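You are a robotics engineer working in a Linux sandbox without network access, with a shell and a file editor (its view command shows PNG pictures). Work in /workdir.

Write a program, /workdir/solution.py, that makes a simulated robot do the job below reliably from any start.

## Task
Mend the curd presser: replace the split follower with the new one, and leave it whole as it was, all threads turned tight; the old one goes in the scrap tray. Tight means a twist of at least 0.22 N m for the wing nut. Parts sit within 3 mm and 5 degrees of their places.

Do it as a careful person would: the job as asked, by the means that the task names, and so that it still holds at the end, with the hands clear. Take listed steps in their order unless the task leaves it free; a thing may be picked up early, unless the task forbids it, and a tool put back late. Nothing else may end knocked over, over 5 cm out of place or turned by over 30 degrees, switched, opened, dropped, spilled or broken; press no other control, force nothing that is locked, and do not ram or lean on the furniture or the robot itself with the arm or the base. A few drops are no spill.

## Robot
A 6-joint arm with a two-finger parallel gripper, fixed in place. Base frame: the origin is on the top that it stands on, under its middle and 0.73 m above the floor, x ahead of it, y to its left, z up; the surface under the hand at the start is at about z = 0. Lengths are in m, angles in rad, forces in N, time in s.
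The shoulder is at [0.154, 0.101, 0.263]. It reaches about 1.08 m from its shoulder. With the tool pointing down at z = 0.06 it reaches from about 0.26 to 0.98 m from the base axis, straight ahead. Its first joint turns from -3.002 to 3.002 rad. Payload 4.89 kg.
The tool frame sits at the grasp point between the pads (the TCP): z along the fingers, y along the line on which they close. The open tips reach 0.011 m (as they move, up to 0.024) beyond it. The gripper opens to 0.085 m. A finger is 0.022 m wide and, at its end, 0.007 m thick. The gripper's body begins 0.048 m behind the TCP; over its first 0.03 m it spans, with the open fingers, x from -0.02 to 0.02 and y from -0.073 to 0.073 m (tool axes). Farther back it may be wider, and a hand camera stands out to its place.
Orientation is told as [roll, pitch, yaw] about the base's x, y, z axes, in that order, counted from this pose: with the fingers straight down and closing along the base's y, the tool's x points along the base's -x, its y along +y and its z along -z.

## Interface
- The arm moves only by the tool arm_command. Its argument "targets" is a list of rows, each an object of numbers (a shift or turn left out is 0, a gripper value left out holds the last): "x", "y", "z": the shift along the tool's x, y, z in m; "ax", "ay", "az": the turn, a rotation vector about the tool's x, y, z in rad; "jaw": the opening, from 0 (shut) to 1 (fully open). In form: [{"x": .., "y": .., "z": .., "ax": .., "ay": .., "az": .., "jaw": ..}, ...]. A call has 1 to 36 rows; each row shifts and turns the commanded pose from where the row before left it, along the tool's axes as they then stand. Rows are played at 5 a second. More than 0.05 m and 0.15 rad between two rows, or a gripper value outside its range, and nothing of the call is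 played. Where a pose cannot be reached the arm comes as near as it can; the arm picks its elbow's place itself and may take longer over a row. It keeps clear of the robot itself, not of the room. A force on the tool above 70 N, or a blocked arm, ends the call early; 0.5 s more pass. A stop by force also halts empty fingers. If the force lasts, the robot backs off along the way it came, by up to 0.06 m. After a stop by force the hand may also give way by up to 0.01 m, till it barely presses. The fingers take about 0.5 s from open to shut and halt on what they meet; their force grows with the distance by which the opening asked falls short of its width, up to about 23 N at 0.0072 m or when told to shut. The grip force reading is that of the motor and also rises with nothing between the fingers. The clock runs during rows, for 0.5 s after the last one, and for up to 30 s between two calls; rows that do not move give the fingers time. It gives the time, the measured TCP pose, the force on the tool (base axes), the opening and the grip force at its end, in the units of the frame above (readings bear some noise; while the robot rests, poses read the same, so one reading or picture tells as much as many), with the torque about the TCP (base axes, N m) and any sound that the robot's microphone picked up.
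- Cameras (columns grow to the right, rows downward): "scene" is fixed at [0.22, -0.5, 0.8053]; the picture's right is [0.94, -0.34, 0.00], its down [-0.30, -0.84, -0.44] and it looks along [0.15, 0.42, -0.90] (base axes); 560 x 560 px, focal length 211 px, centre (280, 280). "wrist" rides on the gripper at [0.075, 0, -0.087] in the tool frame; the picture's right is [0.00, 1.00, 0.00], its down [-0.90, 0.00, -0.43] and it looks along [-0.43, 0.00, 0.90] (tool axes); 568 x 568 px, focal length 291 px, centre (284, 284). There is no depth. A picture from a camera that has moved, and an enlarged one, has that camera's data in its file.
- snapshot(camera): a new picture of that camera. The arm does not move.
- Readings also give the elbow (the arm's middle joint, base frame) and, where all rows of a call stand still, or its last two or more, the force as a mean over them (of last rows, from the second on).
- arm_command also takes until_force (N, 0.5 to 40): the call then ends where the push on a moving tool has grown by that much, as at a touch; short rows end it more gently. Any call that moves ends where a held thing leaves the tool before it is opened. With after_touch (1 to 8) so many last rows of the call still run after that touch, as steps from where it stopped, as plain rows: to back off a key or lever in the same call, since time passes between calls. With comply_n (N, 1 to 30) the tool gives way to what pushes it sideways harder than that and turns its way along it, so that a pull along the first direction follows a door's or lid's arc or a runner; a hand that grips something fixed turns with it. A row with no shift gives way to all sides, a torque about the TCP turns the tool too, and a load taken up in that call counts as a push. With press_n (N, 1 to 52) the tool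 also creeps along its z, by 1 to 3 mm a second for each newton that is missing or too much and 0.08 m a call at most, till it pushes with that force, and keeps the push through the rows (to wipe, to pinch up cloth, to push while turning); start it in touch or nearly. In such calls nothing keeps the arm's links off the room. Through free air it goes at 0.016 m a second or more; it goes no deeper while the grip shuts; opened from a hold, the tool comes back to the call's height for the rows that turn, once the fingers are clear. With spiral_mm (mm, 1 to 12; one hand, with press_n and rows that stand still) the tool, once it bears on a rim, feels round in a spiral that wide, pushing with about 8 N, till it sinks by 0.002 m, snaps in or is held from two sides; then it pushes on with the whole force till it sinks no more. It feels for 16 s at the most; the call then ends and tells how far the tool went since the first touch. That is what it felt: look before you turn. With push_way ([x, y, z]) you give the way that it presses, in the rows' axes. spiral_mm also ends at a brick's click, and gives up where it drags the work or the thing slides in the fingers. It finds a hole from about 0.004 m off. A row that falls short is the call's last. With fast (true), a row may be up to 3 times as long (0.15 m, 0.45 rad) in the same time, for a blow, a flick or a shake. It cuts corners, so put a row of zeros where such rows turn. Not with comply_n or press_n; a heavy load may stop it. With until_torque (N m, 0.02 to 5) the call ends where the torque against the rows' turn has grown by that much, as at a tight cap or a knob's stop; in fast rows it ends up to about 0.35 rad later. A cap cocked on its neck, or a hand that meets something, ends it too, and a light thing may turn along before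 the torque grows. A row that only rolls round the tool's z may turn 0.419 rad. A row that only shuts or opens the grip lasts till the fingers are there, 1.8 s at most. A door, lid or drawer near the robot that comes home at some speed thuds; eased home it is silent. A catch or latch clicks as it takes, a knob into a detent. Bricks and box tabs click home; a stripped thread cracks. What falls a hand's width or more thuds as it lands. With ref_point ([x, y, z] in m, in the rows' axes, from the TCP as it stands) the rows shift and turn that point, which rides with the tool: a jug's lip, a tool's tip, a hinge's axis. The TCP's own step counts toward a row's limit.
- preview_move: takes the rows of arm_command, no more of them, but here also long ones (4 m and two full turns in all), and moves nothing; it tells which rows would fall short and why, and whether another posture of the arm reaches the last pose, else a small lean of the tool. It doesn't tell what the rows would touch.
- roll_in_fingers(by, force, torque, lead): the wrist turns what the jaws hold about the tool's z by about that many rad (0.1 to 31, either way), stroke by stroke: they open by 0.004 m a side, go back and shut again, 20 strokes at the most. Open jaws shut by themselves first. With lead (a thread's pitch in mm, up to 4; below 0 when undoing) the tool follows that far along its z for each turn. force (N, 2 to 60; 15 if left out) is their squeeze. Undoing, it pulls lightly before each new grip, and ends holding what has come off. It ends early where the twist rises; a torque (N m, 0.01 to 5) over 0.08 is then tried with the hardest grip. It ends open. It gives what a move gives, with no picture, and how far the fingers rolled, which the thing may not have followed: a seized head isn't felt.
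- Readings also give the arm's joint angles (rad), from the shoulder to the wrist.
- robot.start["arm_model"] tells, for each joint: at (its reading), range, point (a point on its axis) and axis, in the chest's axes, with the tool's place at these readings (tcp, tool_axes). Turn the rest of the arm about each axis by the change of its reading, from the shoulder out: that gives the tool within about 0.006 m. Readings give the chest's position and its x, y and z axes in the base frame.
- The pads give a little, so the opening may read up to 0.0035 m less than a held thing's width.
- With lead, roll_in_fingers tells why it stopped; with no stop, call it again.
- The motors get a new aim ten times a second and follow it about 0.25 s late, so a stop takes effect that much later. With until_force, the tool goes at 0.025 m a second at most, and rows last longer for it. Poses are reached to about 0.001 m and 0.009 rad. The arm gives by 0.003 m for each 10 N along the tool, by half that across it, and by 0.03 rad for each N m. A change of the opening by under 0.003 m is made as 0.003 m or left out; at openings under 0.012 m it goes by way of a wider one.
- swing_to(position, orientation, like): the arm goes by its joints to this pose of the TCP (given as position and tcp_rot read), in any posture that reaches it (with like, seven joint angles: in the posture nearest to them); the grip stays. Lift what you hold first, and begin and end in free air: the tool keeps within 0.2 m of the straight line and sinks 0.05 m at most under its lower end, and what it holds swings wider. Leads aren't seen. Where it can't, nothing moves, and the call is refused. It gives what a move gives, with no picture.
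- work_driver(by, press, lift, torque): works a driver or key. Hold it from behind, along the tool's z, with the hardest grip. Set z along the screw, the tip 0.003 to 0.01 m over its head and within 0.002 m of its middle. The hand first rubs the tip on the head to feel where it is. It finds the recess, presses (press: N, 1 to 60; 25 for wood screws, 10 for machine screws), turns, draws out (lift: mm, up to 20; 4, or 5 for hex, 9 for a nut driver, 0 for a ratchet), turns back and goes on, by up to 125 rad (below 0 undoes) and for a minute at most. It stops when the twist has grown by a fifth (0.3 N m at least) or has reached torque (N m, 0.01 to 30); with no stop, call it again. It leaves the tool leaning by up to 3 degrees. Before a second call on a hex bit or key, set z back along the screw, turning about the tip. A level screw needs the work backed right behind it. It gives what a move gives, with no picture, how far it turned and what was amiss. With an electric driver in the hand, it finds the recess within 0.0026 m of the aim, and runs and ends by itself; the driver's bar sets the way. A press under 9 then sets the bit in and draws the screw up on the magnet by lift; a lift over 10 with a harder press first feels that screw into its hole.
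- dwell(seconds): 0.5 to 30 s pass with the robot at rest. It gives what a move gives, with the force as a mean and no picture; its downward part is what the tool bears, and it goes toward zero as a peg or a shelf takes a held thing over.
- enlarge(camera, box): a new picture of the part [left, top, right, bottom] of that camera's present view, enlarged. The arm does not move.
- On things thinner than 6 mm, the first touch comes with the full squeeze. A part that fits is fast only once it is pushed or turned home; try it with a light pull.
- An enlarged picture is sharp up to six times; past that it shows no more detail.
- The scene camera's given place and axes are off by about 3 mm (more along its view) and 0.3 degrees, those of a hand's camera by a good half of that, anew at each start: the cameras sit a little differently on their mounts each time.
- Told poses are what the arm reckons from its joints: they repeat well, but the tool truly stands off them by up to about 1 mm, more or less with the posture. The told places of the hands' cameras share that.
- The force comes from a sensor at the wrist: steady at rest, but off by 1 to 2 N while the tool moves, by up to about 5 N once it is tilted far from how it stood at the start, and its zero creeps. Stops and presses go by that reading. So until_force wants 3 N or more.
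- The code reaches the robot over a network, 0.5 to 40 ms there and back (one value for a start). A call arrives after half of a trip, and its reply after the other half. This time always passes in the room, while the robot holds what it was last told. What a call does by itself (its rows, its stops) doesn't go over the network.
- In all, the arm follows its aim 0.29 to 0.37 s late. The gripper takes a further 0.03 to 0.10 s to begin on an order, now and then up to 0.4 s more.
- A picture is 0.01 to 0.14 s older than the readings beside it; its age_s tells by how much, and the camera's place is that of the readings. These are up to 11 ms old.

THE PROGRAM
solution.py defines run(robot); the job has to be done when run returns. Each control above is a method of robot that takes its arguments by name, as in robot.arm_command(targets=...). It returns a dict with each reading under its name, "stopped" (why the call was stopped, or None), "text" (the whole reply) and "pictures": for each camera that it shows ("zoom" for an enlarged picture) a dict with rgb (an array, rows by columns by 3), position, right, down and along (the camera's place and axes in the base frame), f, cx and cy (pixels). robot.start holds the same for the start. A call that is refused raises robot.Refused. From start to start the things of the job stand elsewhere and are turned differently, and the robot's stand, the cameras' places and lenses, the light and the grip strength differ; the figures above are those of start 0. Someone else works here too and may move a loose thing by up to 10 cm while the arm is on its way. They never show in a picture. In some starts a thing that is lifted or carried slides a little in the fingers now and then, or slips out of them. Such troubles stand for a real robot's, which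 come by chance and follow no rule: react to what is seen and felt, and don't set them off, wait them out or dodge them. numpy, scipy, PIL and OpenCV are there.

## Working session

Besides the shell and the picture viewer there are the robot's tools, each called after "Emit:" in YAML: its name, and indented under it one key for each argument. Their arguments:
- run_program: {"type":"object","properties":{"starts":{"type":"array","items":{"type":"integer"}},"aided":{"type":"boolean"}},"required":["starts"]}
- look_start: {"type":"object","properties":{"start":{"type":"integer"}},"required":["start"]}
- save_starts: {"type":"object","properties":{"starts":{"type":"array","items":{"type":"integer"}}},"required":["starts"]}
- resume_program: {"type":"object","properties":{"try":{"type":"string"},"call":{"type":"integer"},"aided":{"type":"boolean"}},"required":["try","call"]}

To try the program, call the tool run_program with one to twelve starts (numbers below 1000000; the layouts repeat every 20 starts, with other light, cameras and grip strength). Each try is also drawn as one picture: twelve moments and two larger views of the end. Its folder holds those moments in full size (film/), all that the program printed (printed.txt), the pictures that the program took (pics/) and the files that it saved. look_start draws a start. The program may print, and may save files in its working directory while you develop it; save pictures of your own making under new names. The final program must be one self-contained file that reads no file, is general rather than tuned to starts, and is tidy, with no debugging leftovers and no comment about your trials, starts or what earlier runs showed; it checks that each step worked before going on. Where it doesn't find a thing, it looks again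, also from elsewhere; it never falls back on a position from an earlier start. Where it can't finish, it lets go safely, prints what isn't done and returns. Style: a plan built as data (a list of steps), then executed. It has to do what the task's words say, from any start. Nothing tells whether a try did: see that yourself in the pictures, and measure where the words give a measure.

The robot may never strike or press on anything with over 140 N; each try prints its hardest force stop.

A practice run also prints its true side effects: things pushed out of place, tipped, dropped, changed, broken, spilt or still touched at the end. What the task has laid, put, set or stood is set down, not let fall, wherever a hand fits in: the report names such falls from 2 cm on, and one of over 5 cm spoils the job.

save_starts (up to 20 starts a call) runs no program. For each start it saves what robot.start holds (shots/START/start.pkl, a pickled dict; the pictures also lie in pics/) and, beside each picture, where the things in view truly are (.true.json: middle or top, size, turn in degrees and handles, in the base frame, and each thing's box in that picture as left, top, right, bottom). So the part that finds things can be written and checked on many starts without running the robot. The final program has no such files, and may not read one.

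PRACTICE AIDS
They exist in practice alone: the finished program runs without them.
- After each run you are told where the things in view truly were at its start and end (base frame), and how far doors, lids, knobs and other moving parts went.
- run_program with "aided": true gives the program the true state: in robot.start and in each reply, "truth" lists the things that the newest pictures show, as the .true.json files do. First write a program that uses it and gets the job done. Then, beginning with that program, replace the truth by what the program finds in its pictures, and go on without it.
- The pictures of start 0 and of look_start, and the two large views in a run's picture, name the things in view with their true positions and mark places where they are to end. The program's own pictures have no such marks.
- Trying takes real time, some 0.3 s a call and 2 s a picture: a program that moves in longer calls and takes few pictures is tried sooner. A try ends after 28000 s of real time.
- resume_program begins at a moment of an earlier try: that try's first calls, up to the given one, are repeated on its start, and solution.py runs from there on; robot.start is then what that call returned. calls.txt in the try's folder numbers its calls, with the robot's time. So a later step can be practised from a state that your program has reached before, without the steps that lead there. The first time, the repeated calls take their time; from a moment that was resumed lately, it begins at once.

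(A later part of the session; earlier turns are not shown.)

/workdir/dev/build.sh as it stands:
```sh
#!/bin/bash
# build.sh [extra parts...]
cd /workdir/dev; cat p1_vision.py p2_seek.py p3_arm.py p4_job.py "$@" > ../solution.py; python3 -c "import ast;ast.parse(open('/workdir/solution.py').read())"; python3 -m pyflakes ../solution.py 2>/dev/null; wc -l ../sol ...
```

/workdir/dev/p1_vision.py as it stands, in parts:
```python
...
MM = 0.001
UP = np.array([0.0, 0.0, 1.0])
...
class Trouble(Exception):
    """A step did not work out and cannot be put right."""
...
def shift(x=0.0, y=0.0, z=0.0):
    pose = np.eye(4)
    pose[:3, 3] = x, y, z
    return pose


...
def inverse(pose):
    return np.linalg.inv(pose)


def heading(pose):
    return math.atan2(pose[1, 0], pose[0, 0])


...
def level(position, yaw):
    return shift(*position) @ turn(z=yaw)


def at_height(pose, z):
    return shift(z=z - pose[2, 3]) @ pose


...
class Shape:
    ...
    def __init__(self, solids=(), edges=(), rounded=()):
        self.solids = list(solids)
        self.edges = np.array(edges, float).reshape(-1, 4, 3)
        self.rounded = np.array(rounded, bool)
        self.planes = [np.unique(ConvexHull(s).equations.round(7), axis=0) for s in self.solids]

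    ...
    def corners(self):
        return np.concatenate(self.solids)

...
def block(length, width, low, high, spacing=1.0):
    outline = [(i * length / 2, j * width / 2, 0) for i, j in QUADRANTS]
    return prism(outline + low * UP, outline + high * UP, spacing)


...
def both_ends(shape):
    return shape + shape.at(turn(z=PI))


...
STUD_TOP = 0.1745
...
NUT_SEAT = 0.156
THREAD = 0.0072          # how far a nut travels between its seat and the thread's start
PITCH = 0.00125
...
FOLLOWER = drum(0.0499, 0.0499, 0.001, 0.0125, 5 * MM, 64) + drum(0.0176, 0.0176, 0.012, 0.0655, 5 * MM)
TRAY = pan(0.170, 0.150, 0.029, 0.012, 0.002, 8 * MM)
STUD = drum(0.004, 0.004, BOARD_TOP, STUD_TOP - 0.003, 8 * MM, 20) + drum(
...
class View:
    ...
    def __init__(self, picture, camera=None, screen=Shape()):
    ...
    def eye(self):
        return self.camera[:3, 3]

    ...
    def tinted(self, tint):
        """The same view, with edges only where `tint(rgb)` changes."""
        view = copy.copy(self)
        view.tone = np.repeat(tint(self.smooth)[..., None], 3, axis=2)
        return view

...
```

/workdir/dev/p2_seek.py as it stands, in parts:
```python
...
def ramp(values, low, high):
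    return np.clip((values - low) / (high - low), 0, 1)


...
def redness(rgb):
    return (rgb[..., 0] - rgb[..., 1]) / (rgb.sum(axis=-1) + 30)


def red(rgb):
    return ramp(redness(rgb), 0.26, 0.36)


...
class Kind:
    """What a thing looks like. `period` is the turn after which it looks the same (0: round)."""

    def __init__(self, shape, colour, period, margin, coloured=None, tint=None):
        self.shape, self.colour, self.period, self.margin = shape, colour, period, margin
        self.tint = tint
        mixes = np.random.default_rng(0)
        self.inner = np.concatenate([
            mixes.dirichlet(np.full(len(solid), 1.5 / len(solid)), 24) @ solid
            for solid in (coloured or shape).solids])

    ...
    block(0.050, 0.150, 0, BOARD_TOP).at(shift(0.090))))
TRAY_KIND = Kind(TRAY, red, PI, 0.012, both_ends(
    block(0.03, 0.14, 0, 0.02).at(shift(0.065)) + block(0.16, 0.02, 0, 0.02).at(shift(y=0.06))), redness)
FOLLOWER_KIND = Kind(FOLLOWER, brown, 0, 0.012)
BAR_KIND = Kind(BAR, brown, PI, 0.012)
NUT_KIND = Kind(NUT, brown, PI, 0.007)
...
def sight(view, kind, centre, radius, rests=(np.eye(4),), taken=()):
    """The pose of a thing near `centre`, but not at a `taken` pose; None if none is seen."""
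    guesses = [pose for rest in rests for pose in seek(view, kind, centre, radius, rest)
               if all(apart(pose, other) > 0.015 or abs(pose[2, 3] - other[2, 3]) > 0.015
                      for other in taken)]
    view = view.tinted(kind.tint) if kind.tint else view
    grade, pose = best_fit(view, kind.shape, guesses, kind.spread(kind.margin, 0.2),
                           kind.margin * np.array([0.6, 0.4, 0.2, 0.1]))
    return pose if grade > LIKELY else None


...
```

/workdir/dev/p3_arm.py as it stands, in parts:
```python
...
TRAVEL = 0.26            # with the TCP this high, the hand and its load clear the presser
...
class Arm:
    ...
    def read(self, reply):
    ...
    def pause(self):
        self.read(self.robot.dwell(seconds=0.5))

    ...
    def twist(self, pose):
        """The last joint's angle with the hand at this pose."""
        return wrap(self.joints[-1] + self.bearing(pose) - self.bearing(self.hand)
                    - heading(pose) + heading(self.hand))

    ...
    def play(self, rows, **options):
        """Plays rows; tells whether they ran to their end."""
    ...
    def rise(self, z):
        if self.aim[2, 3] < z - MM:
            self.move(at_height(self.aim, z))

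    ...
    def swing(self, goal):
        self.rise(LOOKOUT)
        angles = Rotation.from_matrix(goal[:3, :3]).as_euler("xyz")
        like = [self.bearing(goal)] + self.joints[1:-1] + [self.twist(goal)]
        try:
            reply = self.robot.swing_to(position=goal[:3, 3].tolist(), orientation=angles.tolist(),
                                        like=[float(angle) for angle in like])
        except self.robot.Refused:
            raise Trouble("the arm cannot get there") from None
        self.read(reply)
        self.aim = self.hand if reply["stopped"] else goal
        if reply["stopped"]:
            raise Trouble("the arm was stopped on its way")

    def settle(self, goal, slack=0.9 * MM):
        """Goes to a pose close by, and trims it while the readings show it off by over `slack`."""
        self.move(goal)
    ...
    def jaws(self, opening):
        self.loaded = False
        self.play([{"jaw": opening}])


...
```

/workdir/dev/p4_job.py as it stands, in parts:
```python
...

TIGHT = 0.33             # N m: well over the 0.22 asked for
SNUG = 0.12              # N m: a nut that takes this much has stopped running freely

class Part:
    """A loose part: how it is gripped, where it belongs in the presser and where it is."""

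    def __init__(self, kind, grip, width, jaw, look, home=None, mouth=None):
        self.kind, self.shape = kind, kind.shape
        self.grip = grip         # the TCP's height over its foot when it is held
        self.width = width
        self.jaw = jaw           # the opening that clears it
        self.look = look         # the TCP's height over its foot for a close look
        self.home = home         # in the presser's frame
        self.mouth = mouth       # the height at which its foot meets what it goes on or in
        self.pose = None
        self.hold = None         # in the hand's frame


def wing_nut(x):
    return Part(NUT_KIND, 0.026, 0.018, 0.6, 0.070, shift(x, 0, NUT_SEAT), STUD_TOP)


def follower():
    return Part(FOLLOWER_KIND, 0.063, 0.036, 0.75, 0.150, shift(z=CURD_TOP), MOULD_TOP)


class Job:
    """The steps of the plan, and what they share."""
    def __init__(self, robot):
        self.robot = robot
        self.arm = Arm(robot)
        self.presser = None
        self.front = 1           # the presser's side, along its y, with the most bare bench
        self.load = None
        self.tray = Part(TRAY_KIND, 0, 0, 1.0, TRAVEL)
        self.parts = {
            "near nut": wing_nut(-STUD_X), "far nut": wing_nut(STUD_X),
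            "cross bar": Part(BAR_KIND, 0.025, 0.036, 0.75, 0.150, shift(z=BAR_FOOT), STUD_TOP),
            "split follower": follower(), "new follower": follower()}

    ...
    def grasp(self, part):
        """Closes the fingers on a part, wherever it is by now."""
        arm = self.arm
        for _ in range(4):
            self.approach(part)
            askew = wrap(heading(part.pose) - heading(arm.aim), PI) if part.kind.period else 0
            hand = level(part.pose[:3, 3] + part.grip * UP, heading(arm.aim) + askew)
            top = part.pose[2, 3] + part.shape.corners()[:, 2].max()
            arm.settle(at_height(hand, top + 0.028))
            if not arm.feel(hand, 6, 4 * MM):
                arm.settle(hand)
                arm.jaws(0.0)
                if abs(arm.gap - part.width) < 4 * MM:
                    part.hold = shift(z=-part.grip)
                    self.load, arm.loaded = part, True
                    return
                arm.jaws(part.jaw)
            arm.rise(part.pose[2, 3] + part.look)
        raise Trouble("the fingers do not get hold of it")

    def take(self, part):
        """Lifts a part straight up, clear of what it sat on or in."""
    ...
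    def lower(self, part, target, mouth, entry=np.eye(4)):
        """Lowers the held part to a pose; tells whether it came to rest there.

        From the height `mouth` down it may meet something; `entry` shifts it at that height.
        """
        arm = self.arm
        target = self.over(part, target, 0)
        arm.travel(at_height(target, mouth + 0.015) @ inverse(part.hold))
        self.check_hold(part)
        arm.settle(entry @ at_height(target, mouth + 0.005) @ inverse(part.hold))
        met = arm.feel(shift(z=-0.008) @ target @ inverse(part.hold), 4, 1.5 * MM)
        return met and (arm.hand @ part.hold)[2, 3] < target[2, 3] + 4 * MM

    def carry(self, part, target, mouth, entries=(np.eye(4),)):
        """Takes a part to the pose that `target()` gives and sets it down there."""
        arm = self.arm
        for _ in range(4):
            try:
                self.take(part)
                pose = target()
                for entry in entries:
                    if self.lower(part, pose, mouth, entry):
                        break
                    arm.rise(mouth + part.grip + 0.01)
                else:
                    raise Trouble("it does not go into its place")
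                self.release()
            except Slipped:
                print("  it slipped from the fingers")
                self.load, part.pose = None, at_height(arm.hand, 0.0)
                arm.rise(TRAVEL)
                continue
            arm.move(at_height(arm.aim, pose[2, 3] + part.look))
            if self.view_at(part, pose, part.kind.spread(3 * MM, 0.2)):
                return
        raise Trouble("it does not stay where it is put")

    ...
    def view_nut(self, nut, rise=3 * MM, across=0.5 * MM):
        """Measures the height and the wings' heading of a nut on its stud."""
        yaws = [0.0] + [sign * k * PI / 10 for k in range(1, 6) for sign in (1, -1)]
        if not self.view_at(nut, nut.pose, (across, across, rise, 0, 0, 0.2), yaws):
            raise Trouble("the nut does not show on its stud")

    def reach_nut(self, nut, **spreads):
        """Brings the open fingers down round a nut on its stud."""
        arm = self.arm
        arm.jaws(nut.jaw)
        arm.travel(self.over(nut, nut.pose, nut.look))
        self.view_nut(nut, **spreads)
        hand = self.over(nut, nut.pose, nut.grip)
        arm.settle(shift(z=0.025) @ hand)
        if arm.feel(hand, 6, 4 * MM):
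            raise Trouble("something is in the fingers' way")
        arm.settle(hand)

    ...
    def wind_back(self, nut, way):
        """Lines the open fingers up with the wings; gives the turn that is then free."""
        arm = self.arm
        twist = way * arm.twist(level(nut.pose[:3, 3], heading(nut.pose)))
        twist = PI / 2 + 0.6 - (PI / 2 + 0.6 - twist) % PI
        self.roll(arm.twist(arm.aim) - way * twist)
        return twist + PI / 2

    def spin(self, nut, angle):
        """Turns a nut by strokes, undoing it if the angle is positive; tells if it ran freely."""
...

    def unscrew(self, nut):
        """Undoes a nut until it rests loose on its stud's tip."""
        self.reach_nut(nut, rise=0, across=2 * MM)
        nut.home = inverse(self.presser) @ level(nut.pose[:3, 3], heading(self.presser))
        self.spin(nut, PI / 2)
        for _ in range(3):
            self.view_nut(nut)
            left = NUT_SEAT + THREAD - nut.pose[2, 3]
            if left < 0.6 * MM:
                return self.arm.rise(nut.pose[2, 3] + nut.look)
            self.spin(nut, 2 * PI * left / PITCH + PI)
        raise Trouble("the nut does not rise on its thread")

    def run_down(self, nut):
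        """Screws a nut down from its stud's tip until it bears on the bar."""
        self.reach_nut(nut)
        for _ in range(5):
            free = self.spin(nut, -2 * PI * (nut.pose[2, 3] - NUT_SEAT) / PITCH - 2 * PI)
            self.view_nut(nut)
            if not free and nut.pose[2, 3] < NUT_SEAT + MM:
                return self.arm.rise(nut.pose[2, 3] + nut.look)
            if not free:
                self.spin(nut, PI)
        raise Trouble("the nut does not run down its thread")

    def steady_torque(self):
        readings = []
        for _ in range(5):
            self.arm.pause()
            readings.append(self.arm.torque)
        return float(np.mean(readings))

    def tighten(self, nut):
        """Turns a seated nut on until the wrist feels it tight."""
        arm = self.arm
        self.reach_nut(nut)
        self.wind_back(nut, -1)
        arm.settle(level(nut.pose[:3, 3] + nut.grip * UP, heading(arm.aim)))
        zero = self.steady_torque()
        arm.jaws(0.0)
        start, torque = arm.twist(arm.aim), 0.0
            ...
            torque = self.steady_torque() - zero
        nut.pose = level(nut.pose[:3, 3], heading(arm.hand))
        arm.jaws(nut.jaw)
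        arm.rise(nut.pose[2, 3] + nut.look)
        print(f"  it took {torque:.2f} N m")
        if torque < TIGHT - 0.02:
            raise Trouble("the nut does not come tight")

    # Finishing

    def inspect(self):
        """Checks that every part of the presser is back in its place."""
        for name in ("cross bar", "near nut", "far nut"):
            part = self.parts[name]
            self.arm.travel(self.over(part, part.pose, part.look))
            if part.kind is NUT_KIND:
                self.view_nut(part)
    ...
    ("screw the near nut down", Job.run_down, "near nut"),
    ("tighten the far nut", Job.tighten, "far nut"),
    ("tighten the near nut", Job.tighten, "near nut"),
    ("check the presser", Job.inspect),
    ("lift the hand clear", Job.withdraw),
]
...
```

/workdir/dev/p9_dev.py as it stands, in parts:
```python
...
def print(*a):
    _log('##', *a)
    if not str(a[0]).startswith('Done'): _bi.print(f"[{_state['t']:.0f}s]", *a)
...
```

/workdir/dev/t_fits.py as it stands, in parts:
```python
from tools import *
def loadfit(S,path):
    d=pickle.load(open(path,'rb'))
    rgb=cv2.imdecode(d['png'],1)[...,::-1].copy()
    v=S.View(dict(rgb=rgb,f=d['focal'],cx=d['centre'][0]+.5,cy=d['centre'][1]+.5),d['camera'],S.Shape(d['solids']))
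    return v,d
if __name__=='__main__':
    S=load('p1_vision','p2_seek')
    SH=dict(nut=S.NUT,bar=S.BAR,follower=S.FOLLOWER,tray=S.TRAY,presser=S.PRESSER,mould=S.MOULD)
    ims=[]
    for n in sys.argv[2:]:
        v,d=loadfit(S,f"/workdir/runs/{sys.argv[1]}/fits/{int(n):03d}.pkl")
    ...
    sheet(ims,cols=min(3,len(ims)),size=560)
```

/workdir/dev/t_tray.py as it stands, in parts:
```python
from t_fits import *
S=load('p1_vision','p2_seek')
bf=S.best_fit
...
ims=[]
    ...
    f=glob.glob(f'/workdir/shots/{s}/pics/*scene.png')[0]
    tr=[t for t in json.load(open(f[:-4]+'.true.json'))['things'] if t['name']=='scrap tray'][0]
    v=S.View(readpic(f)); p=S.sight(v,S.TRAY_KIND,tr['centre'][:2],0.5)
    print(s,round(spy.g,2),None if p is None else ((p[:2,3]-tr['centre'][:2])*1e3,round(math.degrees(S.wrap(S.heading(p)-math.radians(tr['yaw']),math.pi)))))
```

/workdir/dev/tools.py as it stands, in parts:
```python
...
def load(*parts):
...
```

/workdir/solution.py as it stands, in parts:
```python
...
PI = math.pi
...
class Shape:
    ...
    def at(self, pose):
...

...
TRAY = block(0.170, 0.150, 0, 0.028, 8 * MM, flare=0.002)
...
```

View /tmp/m.png

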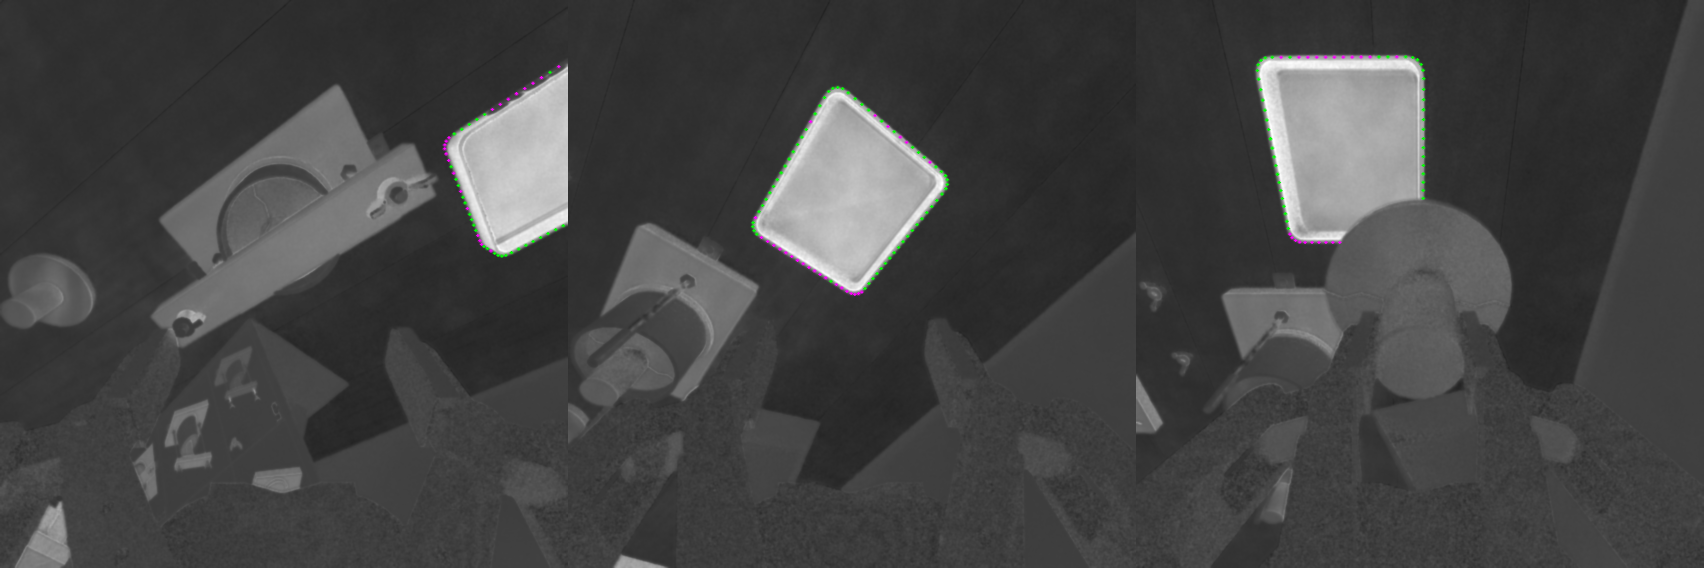

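```bash
cd /workdir/dev; python3 - <<'EOF'
p=open('p2_seek.py').read()
a=p.index("TRAY_KIND = "); b=p.index("FOLLOWER_KIND = ")
p=p[:a]+'''TRAY_KIND = Kind(TRAY, red, PI, 0.012, both_ends(
    block(0.004, 0.130, 0.02, 0.028).at(shift(0.080))
    + block(0.150, 0.004, 0.02, 0.028).at(shift(y=0.070))), by_colour=True)
'''+p[b:]
p=p.replace("coloured=None, tint=None):","coloured=None, by_colour=False):").replace("self.tint = tint","self.by_colour = by_colour")
p=p.replace("view.tinted(kind.tint) if kind.tint else view","view.tinted(kind.colour) if kind.by_colour else view")
p=p.replace("ramp(redness(rgb), 0.26, 0.36)","ramp(redness(rgb), 0.24, 0.36)")
open('p2_seek.py','w').write(p)
p=open('t_tray.py').read()
p=p.replace("""    tr=[t for t in json.load(open(f[:-4]+'.true.json'))['things'] if t['name']=='scrap tray'][0]
""","""    tr=[t for t in json.load(open(f[:-4]+'.true.json'))['things'] if t['name']=='scrap tray']
    if not tr: continue
    tr=tr[0]
""")
open('t_tray.py','w').write(p)
EOF
python3 t_tray.py
```

```text
2 0.0 None 0.1
3 0.79 (array([ 404.97, -247.25]), 89.81863112321537) 0.3
5 0.71 (array([ 404.88, -247.79]), 90.00822206822929) 0.1
22 0.71 (array([ 405.33, -249.51]), 90.2967292198097) 0.2
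25 0.85 (array([ 405.08, -249.77]), 89.99760567402896) 0.2
26 0.79 (array([ 404.06, -249.35]), 89.87861550217177) 0.2
1 0.8 (array([8.74, 3.34]), 1)
2 0.72 (array([3.81, 0.26]), 0)
4 0.96 (array([7.05, 2.54]), 1)
5 0.71 (array([ 3.72, -2.87]), 1)
7 0.84 (array([-5.87, -5.32]), 0)
10 0.89 (array([4.94, 1.64]), -1)
13 0.48 None
18 0.39 None
```

```bash
cd /workdir/dev; sed -i 's/TRAY = pan(0.170, 0.150, 0.029, 0.012/TRAY = pan(0.169, 0.149, 0.029, 0.012/' p1_vision.py; python3 t_tray.py | head -6;  sed -i 's/TRAY = pan(0.169, 0.149, 0.029, 0.012/TRAY = pan(0.168, 0.148, 0.029, 0.011/' p1_vision.py; python3 t_tray.py
python3 - <<'EOF'
p=open('/workdir/dev/p4_job.py').read()

p=p.replace('''TIGHT = 0.33             # N m: well over the 0.22 asked for
''','''TIGHT = 0.32             # N m: well over the 0.22 asked for
''')
p=p.replace('''    def __init__(self, kind, grip, width, jaw, look, home=None, mouth=None):
        self.kind, self.shape = kind, kind.shape
''','''    def __init__(self, kind, grip, width, jaw, home=None, mouth=None):
        self.kind, self.shape = kind, kind.shape
''')
p=p.replace('''        self.look = look         # the TCP's height over its foot for a close look
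''','''        self.look = self.shape.corners()[:, 2].max() + 0.030     # and for a close look
''')
p=p.replace('''        self.grip = grip         # the TCP's height over its foot when it is held
        self.width = width
        self.jaw = jaw           # the opening that clears it
        self.look = self.shape.corners()[:, 2].max() + 0.030     # and for a close look
''','''        self.grip = grip         # the TCP's height over its foot when it is held
        self.look = self.shape.corners()[:, 2].max() + 0.030     # and for a close look
        self.width = width
        self.jaw = jaw           # the opening that clears it
''')
p=p.replace("0.026, 0.018, 0.6, 0.070, shift","0.026, 0.018, 0.6, shift").replace("0.063, 0.036, 0.75, 0.150, shift","0.063, 0.036, 0.75, shift")
p=p.replace("Part(TRAY_KIND, 0, 0, 1.0, TRAVEL)","Part(TRAY_KIND, 0, 0, 1.0)").replace("0.025, 0.036, 0.75, 0.150, shift","0.025, 0.036, 0.75, shift")
p=p.replace('''            top = part.pose[2, 3] + part.shape.corners()[:, 2].max()
            arm.settle(at_height(hand, top + 0.028))
''','''            arm.settle(shift(z=part.look - part.grip) @ hand)
''')
p=p.replace('''        arm.settle(shift(z=0.025) @ hand)
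''','''        arm.settle(shift(z=nut.look - nut.grip) @ hand)
''')
a=p.index("    def unscrew(self, nut):"); b=p.index("    # Finishing")
p=p[:a]+'''    def unscrew(self, nut):
        """Undoes a nut until it rests loose on its stud's tip."""
        self.reach_nut(nut, rise=0, across=2 * MM)
        nut.home = inverse(self.presser) @ level(nut.pose[:3, 3], heading(self.presser))
        self.spin(nut, PI / 2)
        self.view_nut(nut)
        for _ in range(3):
            self.spin(nut, 2 * PI * (NUT_SEAT + THREAD - nut.pose[2, 3]) / PITCH + PI)
            self.view_nut(nut)
            if nut.pose[2, 3] > NUT_SEAT + THREAD - 1.2 * MM:
                return self.arm.rise(nut.pose[2, 3] + nut.look)
        raise Trouble("the nut does not rise on its thread")

    def run_down(self, nut):
        """Screws a nut down from its stud's tip until it is just short of the bar."""
        self.reach_nut(nut)
        for _ in range(5):
            way_left = min(nut.pose[2, 3] - NUT_SEAT, THREAD) - 0.4 * MM
            free = self.spin(nut, -2 * PI * way_left / PITCH)
            self.view_nut(nut)
            if nut.pose[2, 3] < NUT_SEAT + 1.2 * MM:
                return self.arm.rise(nut.pose[2, 3] + nut.look)
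            if not free:
                self.spin(nut, PI)
                self.view_nut(nut)
        raise Trouble("the nut does not run down its thread")

    def tighten(self, nut):
        """Turns a nut on until it bears on the bar, then in small steps until it is tight."""
        arm = self.arm
        self.reach_nut(nut)
        for _ in range(4):
            if not self.spin(nut, -PI):
                self.view_nut(nut)
                torque = self.wring(nut)
                if torque >= TIGHT:
                    print(f"  it took {torque:.2f} N m")
                    return arm.rise(nut.pose[2, 3] + nut.look)
            self.view_nut(nut)
        raise Trouble("the nut does not come tight")

    def wring(self, nut):
        """Twists a nut by one slow stroke at the most; gives the torque that it then held."""
        arm = self.arm
        room = min(self.wind_back(nut, -1), PI / 2)
        arm.settle(level(nut.pose[:3, 3] + nut.grip * UP, heading(arm.aim)))
        zero, start, torque = arm.torque, arm.twist(arm.aim), 0.0
        arm.jaws(0.0)
        while torque < TIGHT and arm.twist(arm.aim) - start < room:
            arm.play([{"az": 0.025}] * (2 if torque > TIGHT / 2 else 4))
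            torque = arm.torque - zero
            if torque >= TIGHT:
                arm.pause()
                torque = arm.torque - zero
        nut.pose = level(nut.pose[:3, 3], heading(arm.hand))
        arm.jaws(nut.jaw)
        return torque

'''+p[b:]
p=p.replace('''                self.take(part)
                pose = target()
                for entry in entries:
                    if self.lower(part, pose, mouth, entry):
''','''                self.take(part)
                for entry in entries:
                    pose = target()
                    if self.lower(part, pose, mouth, entry):
''')
p=p.replace("entries=(np.eye(4),)):","entries=(np.eye(4),) * 3):")
p=p.replace('''        arm.settle(entry @ at_height(target, mouth + 0.005) @ inverse(part.hold))
''','''        arm.settle(entry @ at_height(target, mouth + 0.005) @ inverse(part.hold),
                   0.5 * MM if mouth == STUD_TOP else MM)
''')
p=p.replace('''    ("tighten the far nut", Job.tighten, "far nut"),
    ("tighten the near nut", Job.tighten, "near nut"),
''','''    ("tighten the near nut", Job.tighten, "near nut"),
    ("tighten the far nut", Job.tighten, "far nut"),
''')
open('/workdir/dev/p4_job.py','w').write(p)
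p=open('/workdir/dev/p3_arm.py').read()
p=p.replace('''        if reply["stopped"]:
            raise Trouble("the arm was stopped on its way")

    def settle''','''        if reply["stopped"]:
            self.pause()
            raise Trouble("the arm was stopped on its way")

    def settle''')
open('/workdir/dev/p3_arm.py','w').write(p)
EOF
./build.sh p9_dev.py
```

```text
2 0.0 None 0.1
3 0.94 (array([ 404.57, -247.85]), 89.95355840866841) 0.3
5 0.73 (array([ 405.35, -248.29]), 89.95413340356941) 0.1
22 0.95 (array([ 404.81, -249.33]), 90.10596108301958) 0.2
25 0.94 (array([ 404.79, -249.29]), 89.95589490584129) 0.2
26 0.95 (array([ 404.5 , -248.95]), 89.84265510464316) 0.2
2 0.0 None 0.1
3 0.99 (array([ 404.37, -248.34]), 90.18720159033211) 0.3
5 0.76 (array([ 405.42, -248.75]), 89.89760838832177) 0.2
22 0.98 (array([ 404.62, -249.18]), 90.00659295396127) 0.2
25 0.79 (array([ 404.31, -248.89]), 90.0610716636743) 0.2
26 0.89 (array([ 404.6 , -248.48]), 89.90703742502485) 0.2
1 0.87 (array([8.47, 3.04]), 0)
2 0.83 (array([ 2.9 , -0.98]), 0)
4 0.98 (array([6.51, 2.11]), 1)
5 0.83 (array([ 1.7, -2.9]), 0)
7 0.9 (array([-5.83, -6.32]), 0)
10 0.95 (array([4.79, 1.3 ]), 0)
13 0.85 (array([3.9 , 0.44]), -1)
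18 0.7 (array([ 0.4 , -5.51]), 0)
1296 ../solution.py
```

```bash
cd /workdir/dev; sed -i 's/TRAY = pan(0.168, 0.148, 0.029, 0.011/TRAY = pan(0.1685, 0.1485, 0.029, 0.012/' p1_vision.py; ./build.sh p9_dev.py
```

```text
1296 ../solution.py
```

Emit:
run_program:
  starts: [5,6,9,17,1,3]
  aided: true

```text
start 5: the program ran to its end; ended at 671 s after 509 calls; force stops 0; side effects: none; picture: runs/014_start5/film.png
truly, at the start (base frame, m): curd mould middle [0.3, -0.52, 0.062], turned -90.0 degrees; new follower middle [0.217, -0.822, 0.033], turned -50.0 degrees; cross bar middle [0.3, -0.52, 0.147], turned -90.0 degrees; wing nut middle [0.3, -0.435, 0.166], turned -90.0 degrees; wing nut middle [0.3, -0.605, 0.166], turned -90.0 degrees; split follower middle [0.3, -0.52, 0.105], turned -90.0 degrees; scrap top [0.405, -0.25, 0.004], turned -90.0 degrees; scrap tray middle [0.405, -0.25, 0.015], turned -90.0 degrees
truly, at the end (base frame, m): curd mould middle [0.3, -0.52, 0.062], turned -90.0 degrees; new follower middle [0.3, -0.519, 0.105], turned -51.0 degrees; cross bar middle [0.3, -0.52, 0.147], turned -90.0 degrees; wing nut middle [0.155, -0.533, 0.008], turned 51.0 degrees; wing nut middle [0.3, -0.605, 0.167], turned 30.0 degrees; split follower middle [0.405, -0.249, 0.037], turned -90.0 degrees; scrap top [0.405, -0.25, 0.004], turned -90.0 degrees
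[470s]   it slipped from the fingers
[604s]   it slipped from the fingers
[671s] Could not put the near nut on its stud: it does not show where it should be.
[671s] Not done: put the near nut on its stud; screw the near nut down; tighten the near nut; tighten the far nut; check the presser; lift the hand clear.
end at 671.4 calls 509

start 6: the program ran to its end; ended at 950 s after 709 calls; force stops 0; side effects: none; picture: runs/014_start6/film.png
truly, at the start (base frame, m): curd mould middle [0.57, 0.2, 0.062], turned 0.0 degrees; new follower middle [0.811, 0.202, 0.033], turned -72.0 degrees; cross bar middle [0.57, 0.2, 0.147], turned 0.0 degrees; wing nut middle [0.485, 0.2, 0.166], turned 0.0 degrees; wing nut middle [0.655, 0.2, 0.166], turned 0.0 degrees; split follower middle [0.57, 0.2, 0.105], turned 0.0 degrees; scrap top [0.3, 0.305, 0.004], turned 0.0 degrees
truly, at the end (base frame, m): curd mould middle [0.57, 0.2, 0.061], turned 0.0 degrees; new follower middle [0.571, 0.199, 0.105], turned -122.0 degrees; cross bar middle [0.569, 0.2, 0.147], turned 0.0 degrees; wing nut middle [0.485, 0.2, 0.166], turned 0.0 degrees; wing nut middle [0.655, 0.2, 0.167], turned -32.0 degrees; split follower middle [0.299, 0.305, 0.037], turned 0.0 degrees; scrap top [0.3, 0.305, 0.004], turned 0.0 degrees; leaflet middle [0.888, 0.466, 0.133], turned 7.0 degrees
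[870s]   it took 0.33 N m
[932s]   it took 0.38 N m
end at 950.3 calls 709

start 9: the program ran to its end; ended at 891 s after 705 calls; force stops 0; side effects: none; picture: runs/014_start9/film.png
truly, at the start (base frame, m): curd mould middle [0.25, -0.52, 0.062], turned -90.0 degrees; new follower middle [0.167, -0.843, 0.033], turned 116.0 degrees; cross bar middle [0.25, -0.52, 0.147], turned -90.0 degrees; wing nut middle [0.25, -0.435, 0.166], turned -90.0 degrees; wing nut middle [0.25, -0.605, 0.166], turned -90.0 degrees; split follower middle [0.25, -0.52, 0.105], turned -90.0 degrees; scrap top [0.355, -0.25, 0.004], turned -90.0 degrees
truly, at the end (base frame, m): curd mould middle [0.25, -0.52, 0.061], turned -90.0 degrees; new follower middle [0.249, -0.521, 0.105], turned 117.0 degrees; cross bar middle [0.25, -0.52, 0.147], turned -91.0 degrees; wing nut middle [0.25, -0.435, 0.166], turned -141.0 degrees; wing nut middle [0.25, -0.605, 0.167], turned 148.0 degrees; split follower middle [0.356, -0.25, 0.037], turned -90.0 degrees; leaflet middle [0.554, -0.738, 0.133], turned -90.0 degrees
[812s]   it took 0.35 N m
[872s]   it took 0.32 N m
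end at 890.6 calls 705

start 17: the program ran to its end; ended at 956 s after 751 calls; force stops 0; side effects: none; picture: runs/014_start17/film.png
truly, at the start (base frame, m): curd mould middle [0.2, -0.57, 0.062], turned -90.0 degrees; new follower middle [0.152, -0.817, 0.033], turned -51.0 degrees; cross bar middle [0.2, -0.57, 0.147], turned -90.0 degrees; wing nut middle [0.2, -0.485, 0.166], turned -90.0 degrees; wing nut middle [0.2, -0.655, 0.166], turned -90.0 degrees; split follower middle [0.2, -0.57, 0.105], turned -90.0 degrees; scrap top [0.305, -0.3, 0.004], turned -90.0 degrees
truly, at the end (base frame, m): curd mould middle [0.2, -0.57, 0.061], turned -90.0 degrees; new follower middle [0.2, -0.57, 0.105], turned -36.0 degrees; cross bar middle [0.199, -0.571, 0.147], turned -91.0 degrees; wing nut middle [0.2, -0.485, 0.166], turned -127.0 degrees; wing nut middle [0.2, -0.655, 0.167], turned -49.0 degrees; split follower middle [0.306, -0.301, 0.037], turned -90.0 degrees; scrap top [0.305, -0.3, 0.004], turned -90.0 degrees; leaflet middle [0.393, -0.894, 0.133], turned -81.0 degrees
[432s]   it slipped from the fingers
[448s]   it slipped from the fingers
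[463s]   it slipped from the fingers
[879s]   it took 0.35 N m
[937s]   it took 0.37 N m
end at 955.8 calls 751

start 1: the program ran to its end; ended at 338 s after 260 calls; force stops 0; side effects: none; picture: runs/014_start1/film.png
truly, at the start (base frame, m): curd mould middle [0.25, -0.47, 0.062], turned -90.0 degrees; new follower middle [0.121, -0.676, 0.033], turned 158.0 degrees; cross bar middle [0.25, -0.47, 0.147], turned -90.0 degrees; wing nut middle [0.25, -0.385, 0.166], turned -90.0 degrees; wing nut middle [0.25, -0.555, 0.166], turned -90.0 degrees; split follower middle [0.25, -0.47, 0.105], turned -90.0 degrees; scrap top [0.355, -0.2, 0.004], turned -90.0 degrees; scrap tray middle [0.355, -0.2, 0.015], turned -90.0 degrees
truly, at the end (base frame, m): curd mould middle [0.25, -0.47, 0.062], turned -90.0 degrees; new follower middle [0.121, -0.676, 0.033], turned 158.0 degrees; cross bar middle [0.25, -0.47, 0.147], turned -90.0 degrees; wing nut middle [0.08, -0.47, 0.011], turned 90.0 degrees; wing nut middle [0.02, -0.56, 0.011], turned 90.0 degrees; split follower middle [0.25, -0.47, 0.105], turned -90.0 degrees; scrap top [0.355, -0.2, 0.004], turned -90.0 degrees
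[338s] Could not lay the cross bar aside: there is no free place on the bench.
[338s] Not done: lay the cross bar aside; put the split follower in the scrap tray; put the new follower in the mould; put the cross bar on the studs; put the far nut on its stud; screw the far nut down; put the near nut on its stud; screw the near nut down; tighten the near nut; tighten the far nut; check the presser; lift the hand clear.
end at 338.2 calls 260

start 3: the program ran to its end; ended at 430 s after 349 calls; force stops 0; side effects: none; picture: runs/014_start3/film.png
truly, at the start (base frame, m): curd mould middle [0.25, -0.42, 0.062], turned -90.0 degrees; new follower middle [0.23, -0.65, 0.033], turned 169.0 degrees; cross bar middle [0.25, -0.42, 0.147], turned -90.0 degrees; wing nut middle [0.25, -0.335, 0.166], turned -90.0 degrees; wing nut middle [0.25, -0.505, 0.166], turned -90.0 degrees; split follower middle [0.25, -0.42, 0.105], turned -90.0 degrees; scrap top [0.355, -0.15, 0.004], turned -90.0 degrees
truly, at the end (base frame, m): curd mould middle [0.25, -0.42, 0.062], turned -90.0 degrees; new follower middle [0.23, -0.65, 0.033], turned 169.0 degrees; cross bar middle [0.001, -0.623, 0.009], turned -90.0 degrees; wing nut middle [0.08, -0.422, 0.011], turned -90.0 degrees; wing nut middle [0.08, -0.533, 0.011], turned -90.0 degrees; split follower middle [0.355, -0.149, 0.037], turned -90.0 degrees; leaflet middle [0.516, -0.596, 0.133], turned -84.0 degrees
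[430s] Could not put the new follower in the mould: the mould is not in its place.
[430s] Not done: put the new follower in the mould; put the cross bar on the studs; put the far nut on its stud; screw the far nut down; put the near nut on its stud; screw the near nut down; tighten the near nut; tighten the far nut; check the presser; lift the hand clear.
end at 429.8 calls 349
```

```bash
cd /workdir; for s in 5 17; do echo == $s; grep -n "left the tool" -B2 -A12 runs/014_start$s/log.txt | grep -E "left the|FIT|lower|feel|rise.move n[0-9]+ .* g(18|3)" | cut -c1-250; done; grep FIT runs/014_start5/log.txt | tail -12 | cut -c1-200
```

```text
== 5
411-366 t467.9 carry.take.feel n4{'until_force': 9} p 127.8 -410.9 36.2 r -2 1 -1558 j7 -0.17 F[0.6, -0.9, -0.9] Tz0.01 g18.0  
412:367 t470.2 travel.rise.move n9 p 128.1 -410.8 260.6 r -2 0 -1559 j7 -0.17 F[0.1, -0.6, -0.1] Tz0.01 g0.0 stopped in row 9: the held thing left the tool; the commanded pose is now the measured one heard: thud
418-   FIT36 nut find.sight.best_fit s0.75 of1 (127.8 -412.0 0.0 y45.2 p0.0 r0.0)  TRUE [128, -413] z0 y44.0 t0
423-   FIT37 nut approach.view_at.best_fit s0.98 of1 (127.8 -412.4 0.0 y44.3 p0.0 r0.0)  TRUE [128, -413] z0 y44.0 t0
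522-466 t603.1 carry.take.feel n4{'until_force': 9} p 129.3 -519.8 35.9 r 4 -5 -1580 j7 -0.12 F[0.3, -0.8, -1.0] Tz0.02 g18.0  
523:467 t604.2 travel.rise.move n9 p 129.4 -519.4 109.6 r 3 -7 -1580 j7 -0.12 F[-0.1, -0.8, -0.9] Tz0.02 g0.0 stopped in row 4: the held thing left the tool; the commanded pose is now the measured one 
530-   FIT44 nut find.sight.best_fit s0.56 of1 (156.6 -531.6 0.0 y48.1 p0.0 r0.0)  TRUE [155, -533] z-6 y51.0 t125
== 17
371-336 t429.6 carry.take.feel n4{'until_force': 9} p 152.6 -816.4 73.1 r 2 4 -1618 j7 -0.01 F[-0.3, 0.9, -1.4] Tz-0.01 g35.8  
372:337 t432.1 travel.rise.move n8 p 152.5 -816.2 260.4 r 2 4 -1618 j7 -0.01 F[-0.2, 1.0, -0.7] Tz-0.02 g0.0 stopped in row 8: the held thing left the tool; the commanded pose is now the measured one heard: thud
378-   FIT28 follower find.sight.best_fit s0.92 of3 (151.6 -817.5 0.0 y0.0 p0.0 r0.0)  TRUE [152, -817] z0 y-38.0 t0
382-   FIT29 follower approach.view_at.best_fit s0.70 of1 (152.4 -816.9 0.0 y0.0 p0.0 r0.0)  TRUE [152, -817] z0 y-38.0 t0
384-346 t441.5 take.grasp.feel n9{'until_force': 6} p 152.5 -816.8 63.1 r 2 2 -1627 j7 0.00 F[-0.1, 0.7, 0.0] Tz0.0 g64.3  
387-349 t445.2 carry.take.feel n4{'until_force': 9} p 152.2 -816.5 72.6 r 2 2 -1627 j7 0.00 F[0.2, 0.4, -1.9] Tz-0.02 g35.5  
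388:350 t447.6 travel.rise.move n8 p 152.1 -817.0 260.1 r 2 2 -1627 j7 0.00 F[-0.1, 0.6, -0.8] Tz-0.01 g0.0 stopped in row 8: the held thing left the tool; the commanded pose is now the measured one heard: thud
394-   FIT30 follower find.sight.best_fit s0.88 of3 (151.3 -817.4 0.0 y0.0 p0.0 r0.0)  TRUE [152, -817] z0 y-45.0 t0
398-   FIT31 follower approach.view_at.best_fit s0.68 of1 (152.2 -816.6 0.0 y0.0 p0.0 r0.0)  TRUE [152, -817] z0 y-45.0 t0
400-359 t457.0 take.grasp.feel n9{'until_force': 6} p 151.8 -816.3 63.2 r 2 2 -1627 j7 0.00 F[-0.3, 1.0, -0.1] Tz-0.01 g64.3  
403-362 t461.1 carry.take.feel n4{'until_force': 9} p 151.8 -816.2 72.8 r 2 2 -1627 j7 0.00 F[-0.1, 0.6, -1.6] Tz-0.02 g35.2  
404:363 t463.2 travel.rise.move n8 p 151.8 -816.6 253.4 r 2 0 -1627 j7 0.00 F[-0.1, 1.2, -0.8] Tz-0.02 g0.0 stopped in row 8: the held thing left the tool; the commanded pose is now the measured one heard: thud
411-   FIT32 follower find.sight.best_fit s0.91 of3 (152.0 -818.3 0.0 y0.0 p0.0 r0.0)  TRUE [152, -818] z0 y-38.0 t0
415-   FIT33 follower approach.view_at.best_fit s0.67 of1 (152.5 -817.6 0.0 y0.0 p0.0 r0.0)  TRUE [152, -818] z0 y-38.0 t0
   FIT47 nut find.sight.best_fit s0.55 of6 (157.3 -531.2 0.0 y44.0 p0.0 r0.0)  TRUE [155, -533] z-6 y51.0 t125
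   FIT48 nut approach.view_at.best_fit s0.24 of1 (157.1 -532.1 0.0 y40.8 p0.0 r0.0)  TRUE [155, -533] z-6 y51.0 t125
   FIT49 nut find.sight.best_fit s0.51 of1 (157.5 -530.7 0.0 y44.8 p0.0 r0.0)  TRUE [155, -533] z-6 y51.0 t125
   FIT50 nut find.sight.best_fit s0.53 of6 (157.4 -530.2 0.0 y46.0 p0.0 r0.0)  TRUE [155, -533] z-6 y51.0 t125
   FIT51 nut find.sight.best_fit s0.51 of6 (157.5 -530.7 0.0 y44.8 p0.0 r0.0)  TRUE [155, -533] z-6 y51.0 t125
   FIT52 nut find.sight.best_fit s0.63 of1 (153.0 -531.8 0.0 y65.7 p0.0 r0.0)  TRUE [155, -533] z-6 y51.0 t125
   FIT53 nut approach.view_at.best_fit s0.28 of1 (152.6 -531.7 0.0 y67.1 p0.0 r0.0)  TRUE [155, -533] z-6 y51.0 t125
   FIT54 nut find.sight.best_fit s0.52 of1 (157.2 -531.1 0.0 y44.5 p0.0 r0.0)  TRUE [155, -533] z-6 y51.0 t125
   FIT55 nut find.sight.best_fit s0.52 of6 (157.2 -531.1 0.0 y44.4 p0.0 r0.0)  TRUE [155, -533] z-6 y51.0 t125
   FIT56 nut find.sight.best_fit s0.52 of6 (157.2 -531.1 0.0 y44.5 p0.0 r0.0)  TRUE [155, -533] z-6 y51.0 t125
   FIT57 nut find.sight.best_fit s0.67 of1 (152.2 -531.5 0.0 y68.1 p0.0 r0.0)  TRUE [155, -533] z-6 y51.0 t125
   FIT58 nut approach.view_at.best_fit s0.26 of1 (152.9 -530.6 0.0 y71.1 p0.0 r0.0)  TRUE [155, -533] z-6 y51.0 t125
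```

```bash
cd /workdir; grep -E "FIT|CAL" runs/014_start3/log.txt | tail -4 | cut -c1-200; tail -22 runs/014_start1/log.txt | cut -c1-220; cat > dev/stats.py <<'EOF'
import sys,re,glob,collections
import numpy as np
D=collections.defaultdict(list)
for f in sorted(sum((glob.glob(f'/workdir/runs/{r}_*/log.txt') for r in sys.argv[1:]),[])):
    for l in open(f):
        m=re.match(r'\s+FIT(\d+) (\w+) (\S+) s([\d.]+)',l)
        if m: D[m[2],m[3].replace('.best_fit','')].append((float(m[4]),f.split('/')[-2][:3]+'/'+f.split('start')[1].split('/')[0]+'#'+m[1]))
for k,v in sorted(D.items()):
    v.sort(); print(*k,len(v),'med',v[len(v)//2][0],'low',' '.join(f'{a}@{b}' for a,b in v[:3]))
EOF
python3 dev/stats.py 014
```

```text
   FIT24 tray tray_floor.sight.best_fit s0.82 of1 (354.5 -149.2 0.0 y90.4 p0.0 r0.0)  TRUE [355, -150] z0 y-90.0 t0
   FIT25 follower lower.check_hold.best_fit s0.75 of5 (355.0 -148.7 43.5 y-90.0 p1.8 r0.5) inhand(-0.6 0.2 -62.9 y0.0 p2.0 r0.3) TRUE [355, -150] z44 y-90.0 t0
   FIT26 follower carry.view_at.best_fit s0.63 of1 (354.1 -149.0 4.0 y90.4 p0.0 r0.0)  TRUE [355, -149] z4 y-90.0 t0
   FIT27 mould install.mould.best_fit s0.45 of1 (248.7 -420.5 0.0 y-89.9 p0.0 r0.0)  TRUE [250, -420] z24 y-90.0 t0
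241 preview_move lay_aside.free_place.reaches would fall short: row 1, 2 (row 1: the arm would meet the robot's body; short by 0.058 m and 0.0 rad; no clear posture reaches the last pose from here
242 preview_move lay_aside.free_place.reaches would fall short: row 1, 2 (row 1: the arm would meet the robot's body; short by 0.058 m and 0.0 rad; another posture of the arm reaches the last pose
243 preview_move lay_aside.free_place.reaches would fall short: row 1, 2 (row 1: the arm would meet the robot's body; short by 0.103 m and 0.0 rad; no clear posture reaches the last pose from here
244 preview_move lay_aside.free_place.reaches would fall short: row 1, 2 (row 1: the arm would meet the robot's body; short by 0.061 m and 0.0 rad; no clear posture reaches the last pose from here
245 preview_move lay_aside.free_place.reaches would fall short: row 1, 2 (row 1: the arm would meet the robot's body; short by 0.103 m and 0.0 rad; no clear posture reaches the last pose from here
246 preview_move lay_aside.free_place.reaches would fall short: row 1, 2 (row 1: the arm would meet the robot's body; short by 0.06 m and 0.0 rad; no clear posture reaches the last pose from here;
247 preview_move lay_aside.free_place.reaches would fall short: row 1, 2 (row 1: the arm would meet the robot's body; short by 0.038 m and 0.0 rad; no clear posture reaches the last pose from here
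248 preview_move lay_aside.free_place.reaches would fall short: row 1, 2 (row 1: the arm would meet the robot's body; short by 0.036 m and 0.0 rad; no clear posture reaches the last pose from here
249 preview_move lay_aside.free_place.reaches would fall short: row 1, 2 (row 1: the arm would meet the robot's body; short by 0.066 m and 0.0 rad; another posture of the arm reaches the last pose
250 preview_move lay_aside.free_place.reaches would fall short: row 1, 2 (row 1: the arm would meet the robot's body; short by 0.044 m and 0.0 rad; no clear posture reaches the last pose from here
251 preview_move lay_aside.free_place.reaches would fall short: row 1, 2 (row 1: the arm would meet the robot's body; short by 0.051 m and 0.0 rad; another posture of the arm reaches the last pose
252 preview_move lay_aside.free_place.reaches would fall short: row 1, 2 (row 1: the arm would meet the robot's body; short by 0.058 m and 0.0 rad; no clear posture reaches the last pose from here
253 preview_move lay_aside.free_place.reaches would fall short: row 1, 2 (row 1: the arm would meet the robot's body; short by 0.068 m and 0.0 rad; no clear posture reaches the last pose from here
254 preview_move lay_aside.free_place.reaches would fall short: row 1, 2 (row 1: the arm would meet the robot's body; short by 0.042 m and 0.0 rad; no clear posture reaches the last pose from here
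255 preview_move lay_aside.free_place.reaches would fall short: row 1, 2 (row 1: the arm would meet the robot's body; short by 0.068 m and 0.0 rad; no clear posture reaches the last pose from here
256 preview_move lay_aside.free_place.reaches would fall short: row 1, 2 (row 1: the arm would meet the robot's body; short by 0.068 m and 0.0 rad; no clear posture reaches the last pose from here
257 t336.1 free_place.travel.move n8 p 249.1 -469.8 419.7 r 3 -4 -523 j7 -0.93 F[0.1, -0.6, 0.8] Tz-0.01 g50.7  
258 t337.1 free_place.look.pause n0 p 249.1 -469.9 419.4 r 3 -3 -527 j7 -0.93 F[0.4, -0.6, 0.6] Tz-0.01 g50.7  
259 snapshot free_place.look.picture 
260 t338.2 give_up.jaws n1 p 249.2 -469.8 419.4 r -3 0 -527 j7 -0.93 F[-0.3, -0.6, 0.1] Tz-0.02 g84.8  
## Could not lay the cross bar aside: there is no free place on the bench.
## Not done: lay the cross bar aside; put the split follower in the scrap tray; put the new follower in the mould; put the cross bar on the studs; put the far nut on its stud; screw the far nut down; put the near nut on 
bar approach.view_at 9 med 0.91 low 0.78@014/3#19 0.85@014/17#17 0.88@014/9#17
bar carry.view_at 9 med 0.9 low 0.8@014/17#39 0.85@014/9#33 0.89@014/3#21
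bar find.sight 4 med 0.88 low 0.76@014/9#30 0.85@014/17#36 0.88@014/6#30
bar inspect.view_at 3 med 0.83 low 0.83@014/6#57 0.83@014/9#52 0.84@014/17#60
bar lower.check_hold 9 med 0.89 low 0.83@014/9#32 0.85@014/9#18 0.87@014/6#32
follower approach.view_at 12 med 0.69 low 0.63@014/17#21 0.64@014/9#21 0.67@014/17#33
follower carry.view_at 9 med 0.66 low 0.59@014/17#35 0.61@014/9#29 0.62@014/6#29
follower find.sight 7 med 0.9 low 0.85@014/17#26 0.87@014/9#26 0.88@014/17#30
follower lower.check_hold 9 med 0.77 low 0.69@014/17#34 0.72@014/9#28 0.75@014/3#25
follower survey.sight 6 med 0.85 low 0.79@014/1#4 0.79@014/3#4 0.81@014/6#4
mould install.mould 5 med 0.82 low 0.45@014/3#27 0.8@014/17#25 0.82@014/9#25
nut approach.view_at 28 med 0.96 low 0.0@014/6#41 0.21@014/5#45 0.24@014/5#48
nut carry.view_at 19 med 0.96 low 0.82@014/3#18 0.83@014/3#11 0.88@014/9#10
nut find.sight 21 med 0.67 low 0.51@014/5#49 0.51@014/5#51 0.52@014/5#54
nut lower.check_hold 19 med 0.98 low 0.77@014/5#9 0.96@014/17#42 0.97@014/1#15
nut view_nut.view_at 78 med 0.96 low 0.88@014/3#12 0.88@014/9#46 0.88@014/9#53
presser measure_presser.sight 6 med 0.78 low 0.66@014/3#1 0.72@014/1#1 0.77@014/17#1
tray find.sight 5 med 0.95 low 0.79@014/3#22 0.82@014/17#20 0.95@014/9#20
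tray survey.sight 6 med 0.97 low 0.82@014/3#3 0.92@014/9#3 0.97@014/1#3
tray tray_floor.sight 5 med 0.94 low 0.82@014/3#24 0.91@014/17#22 0.94@014/9#22
```

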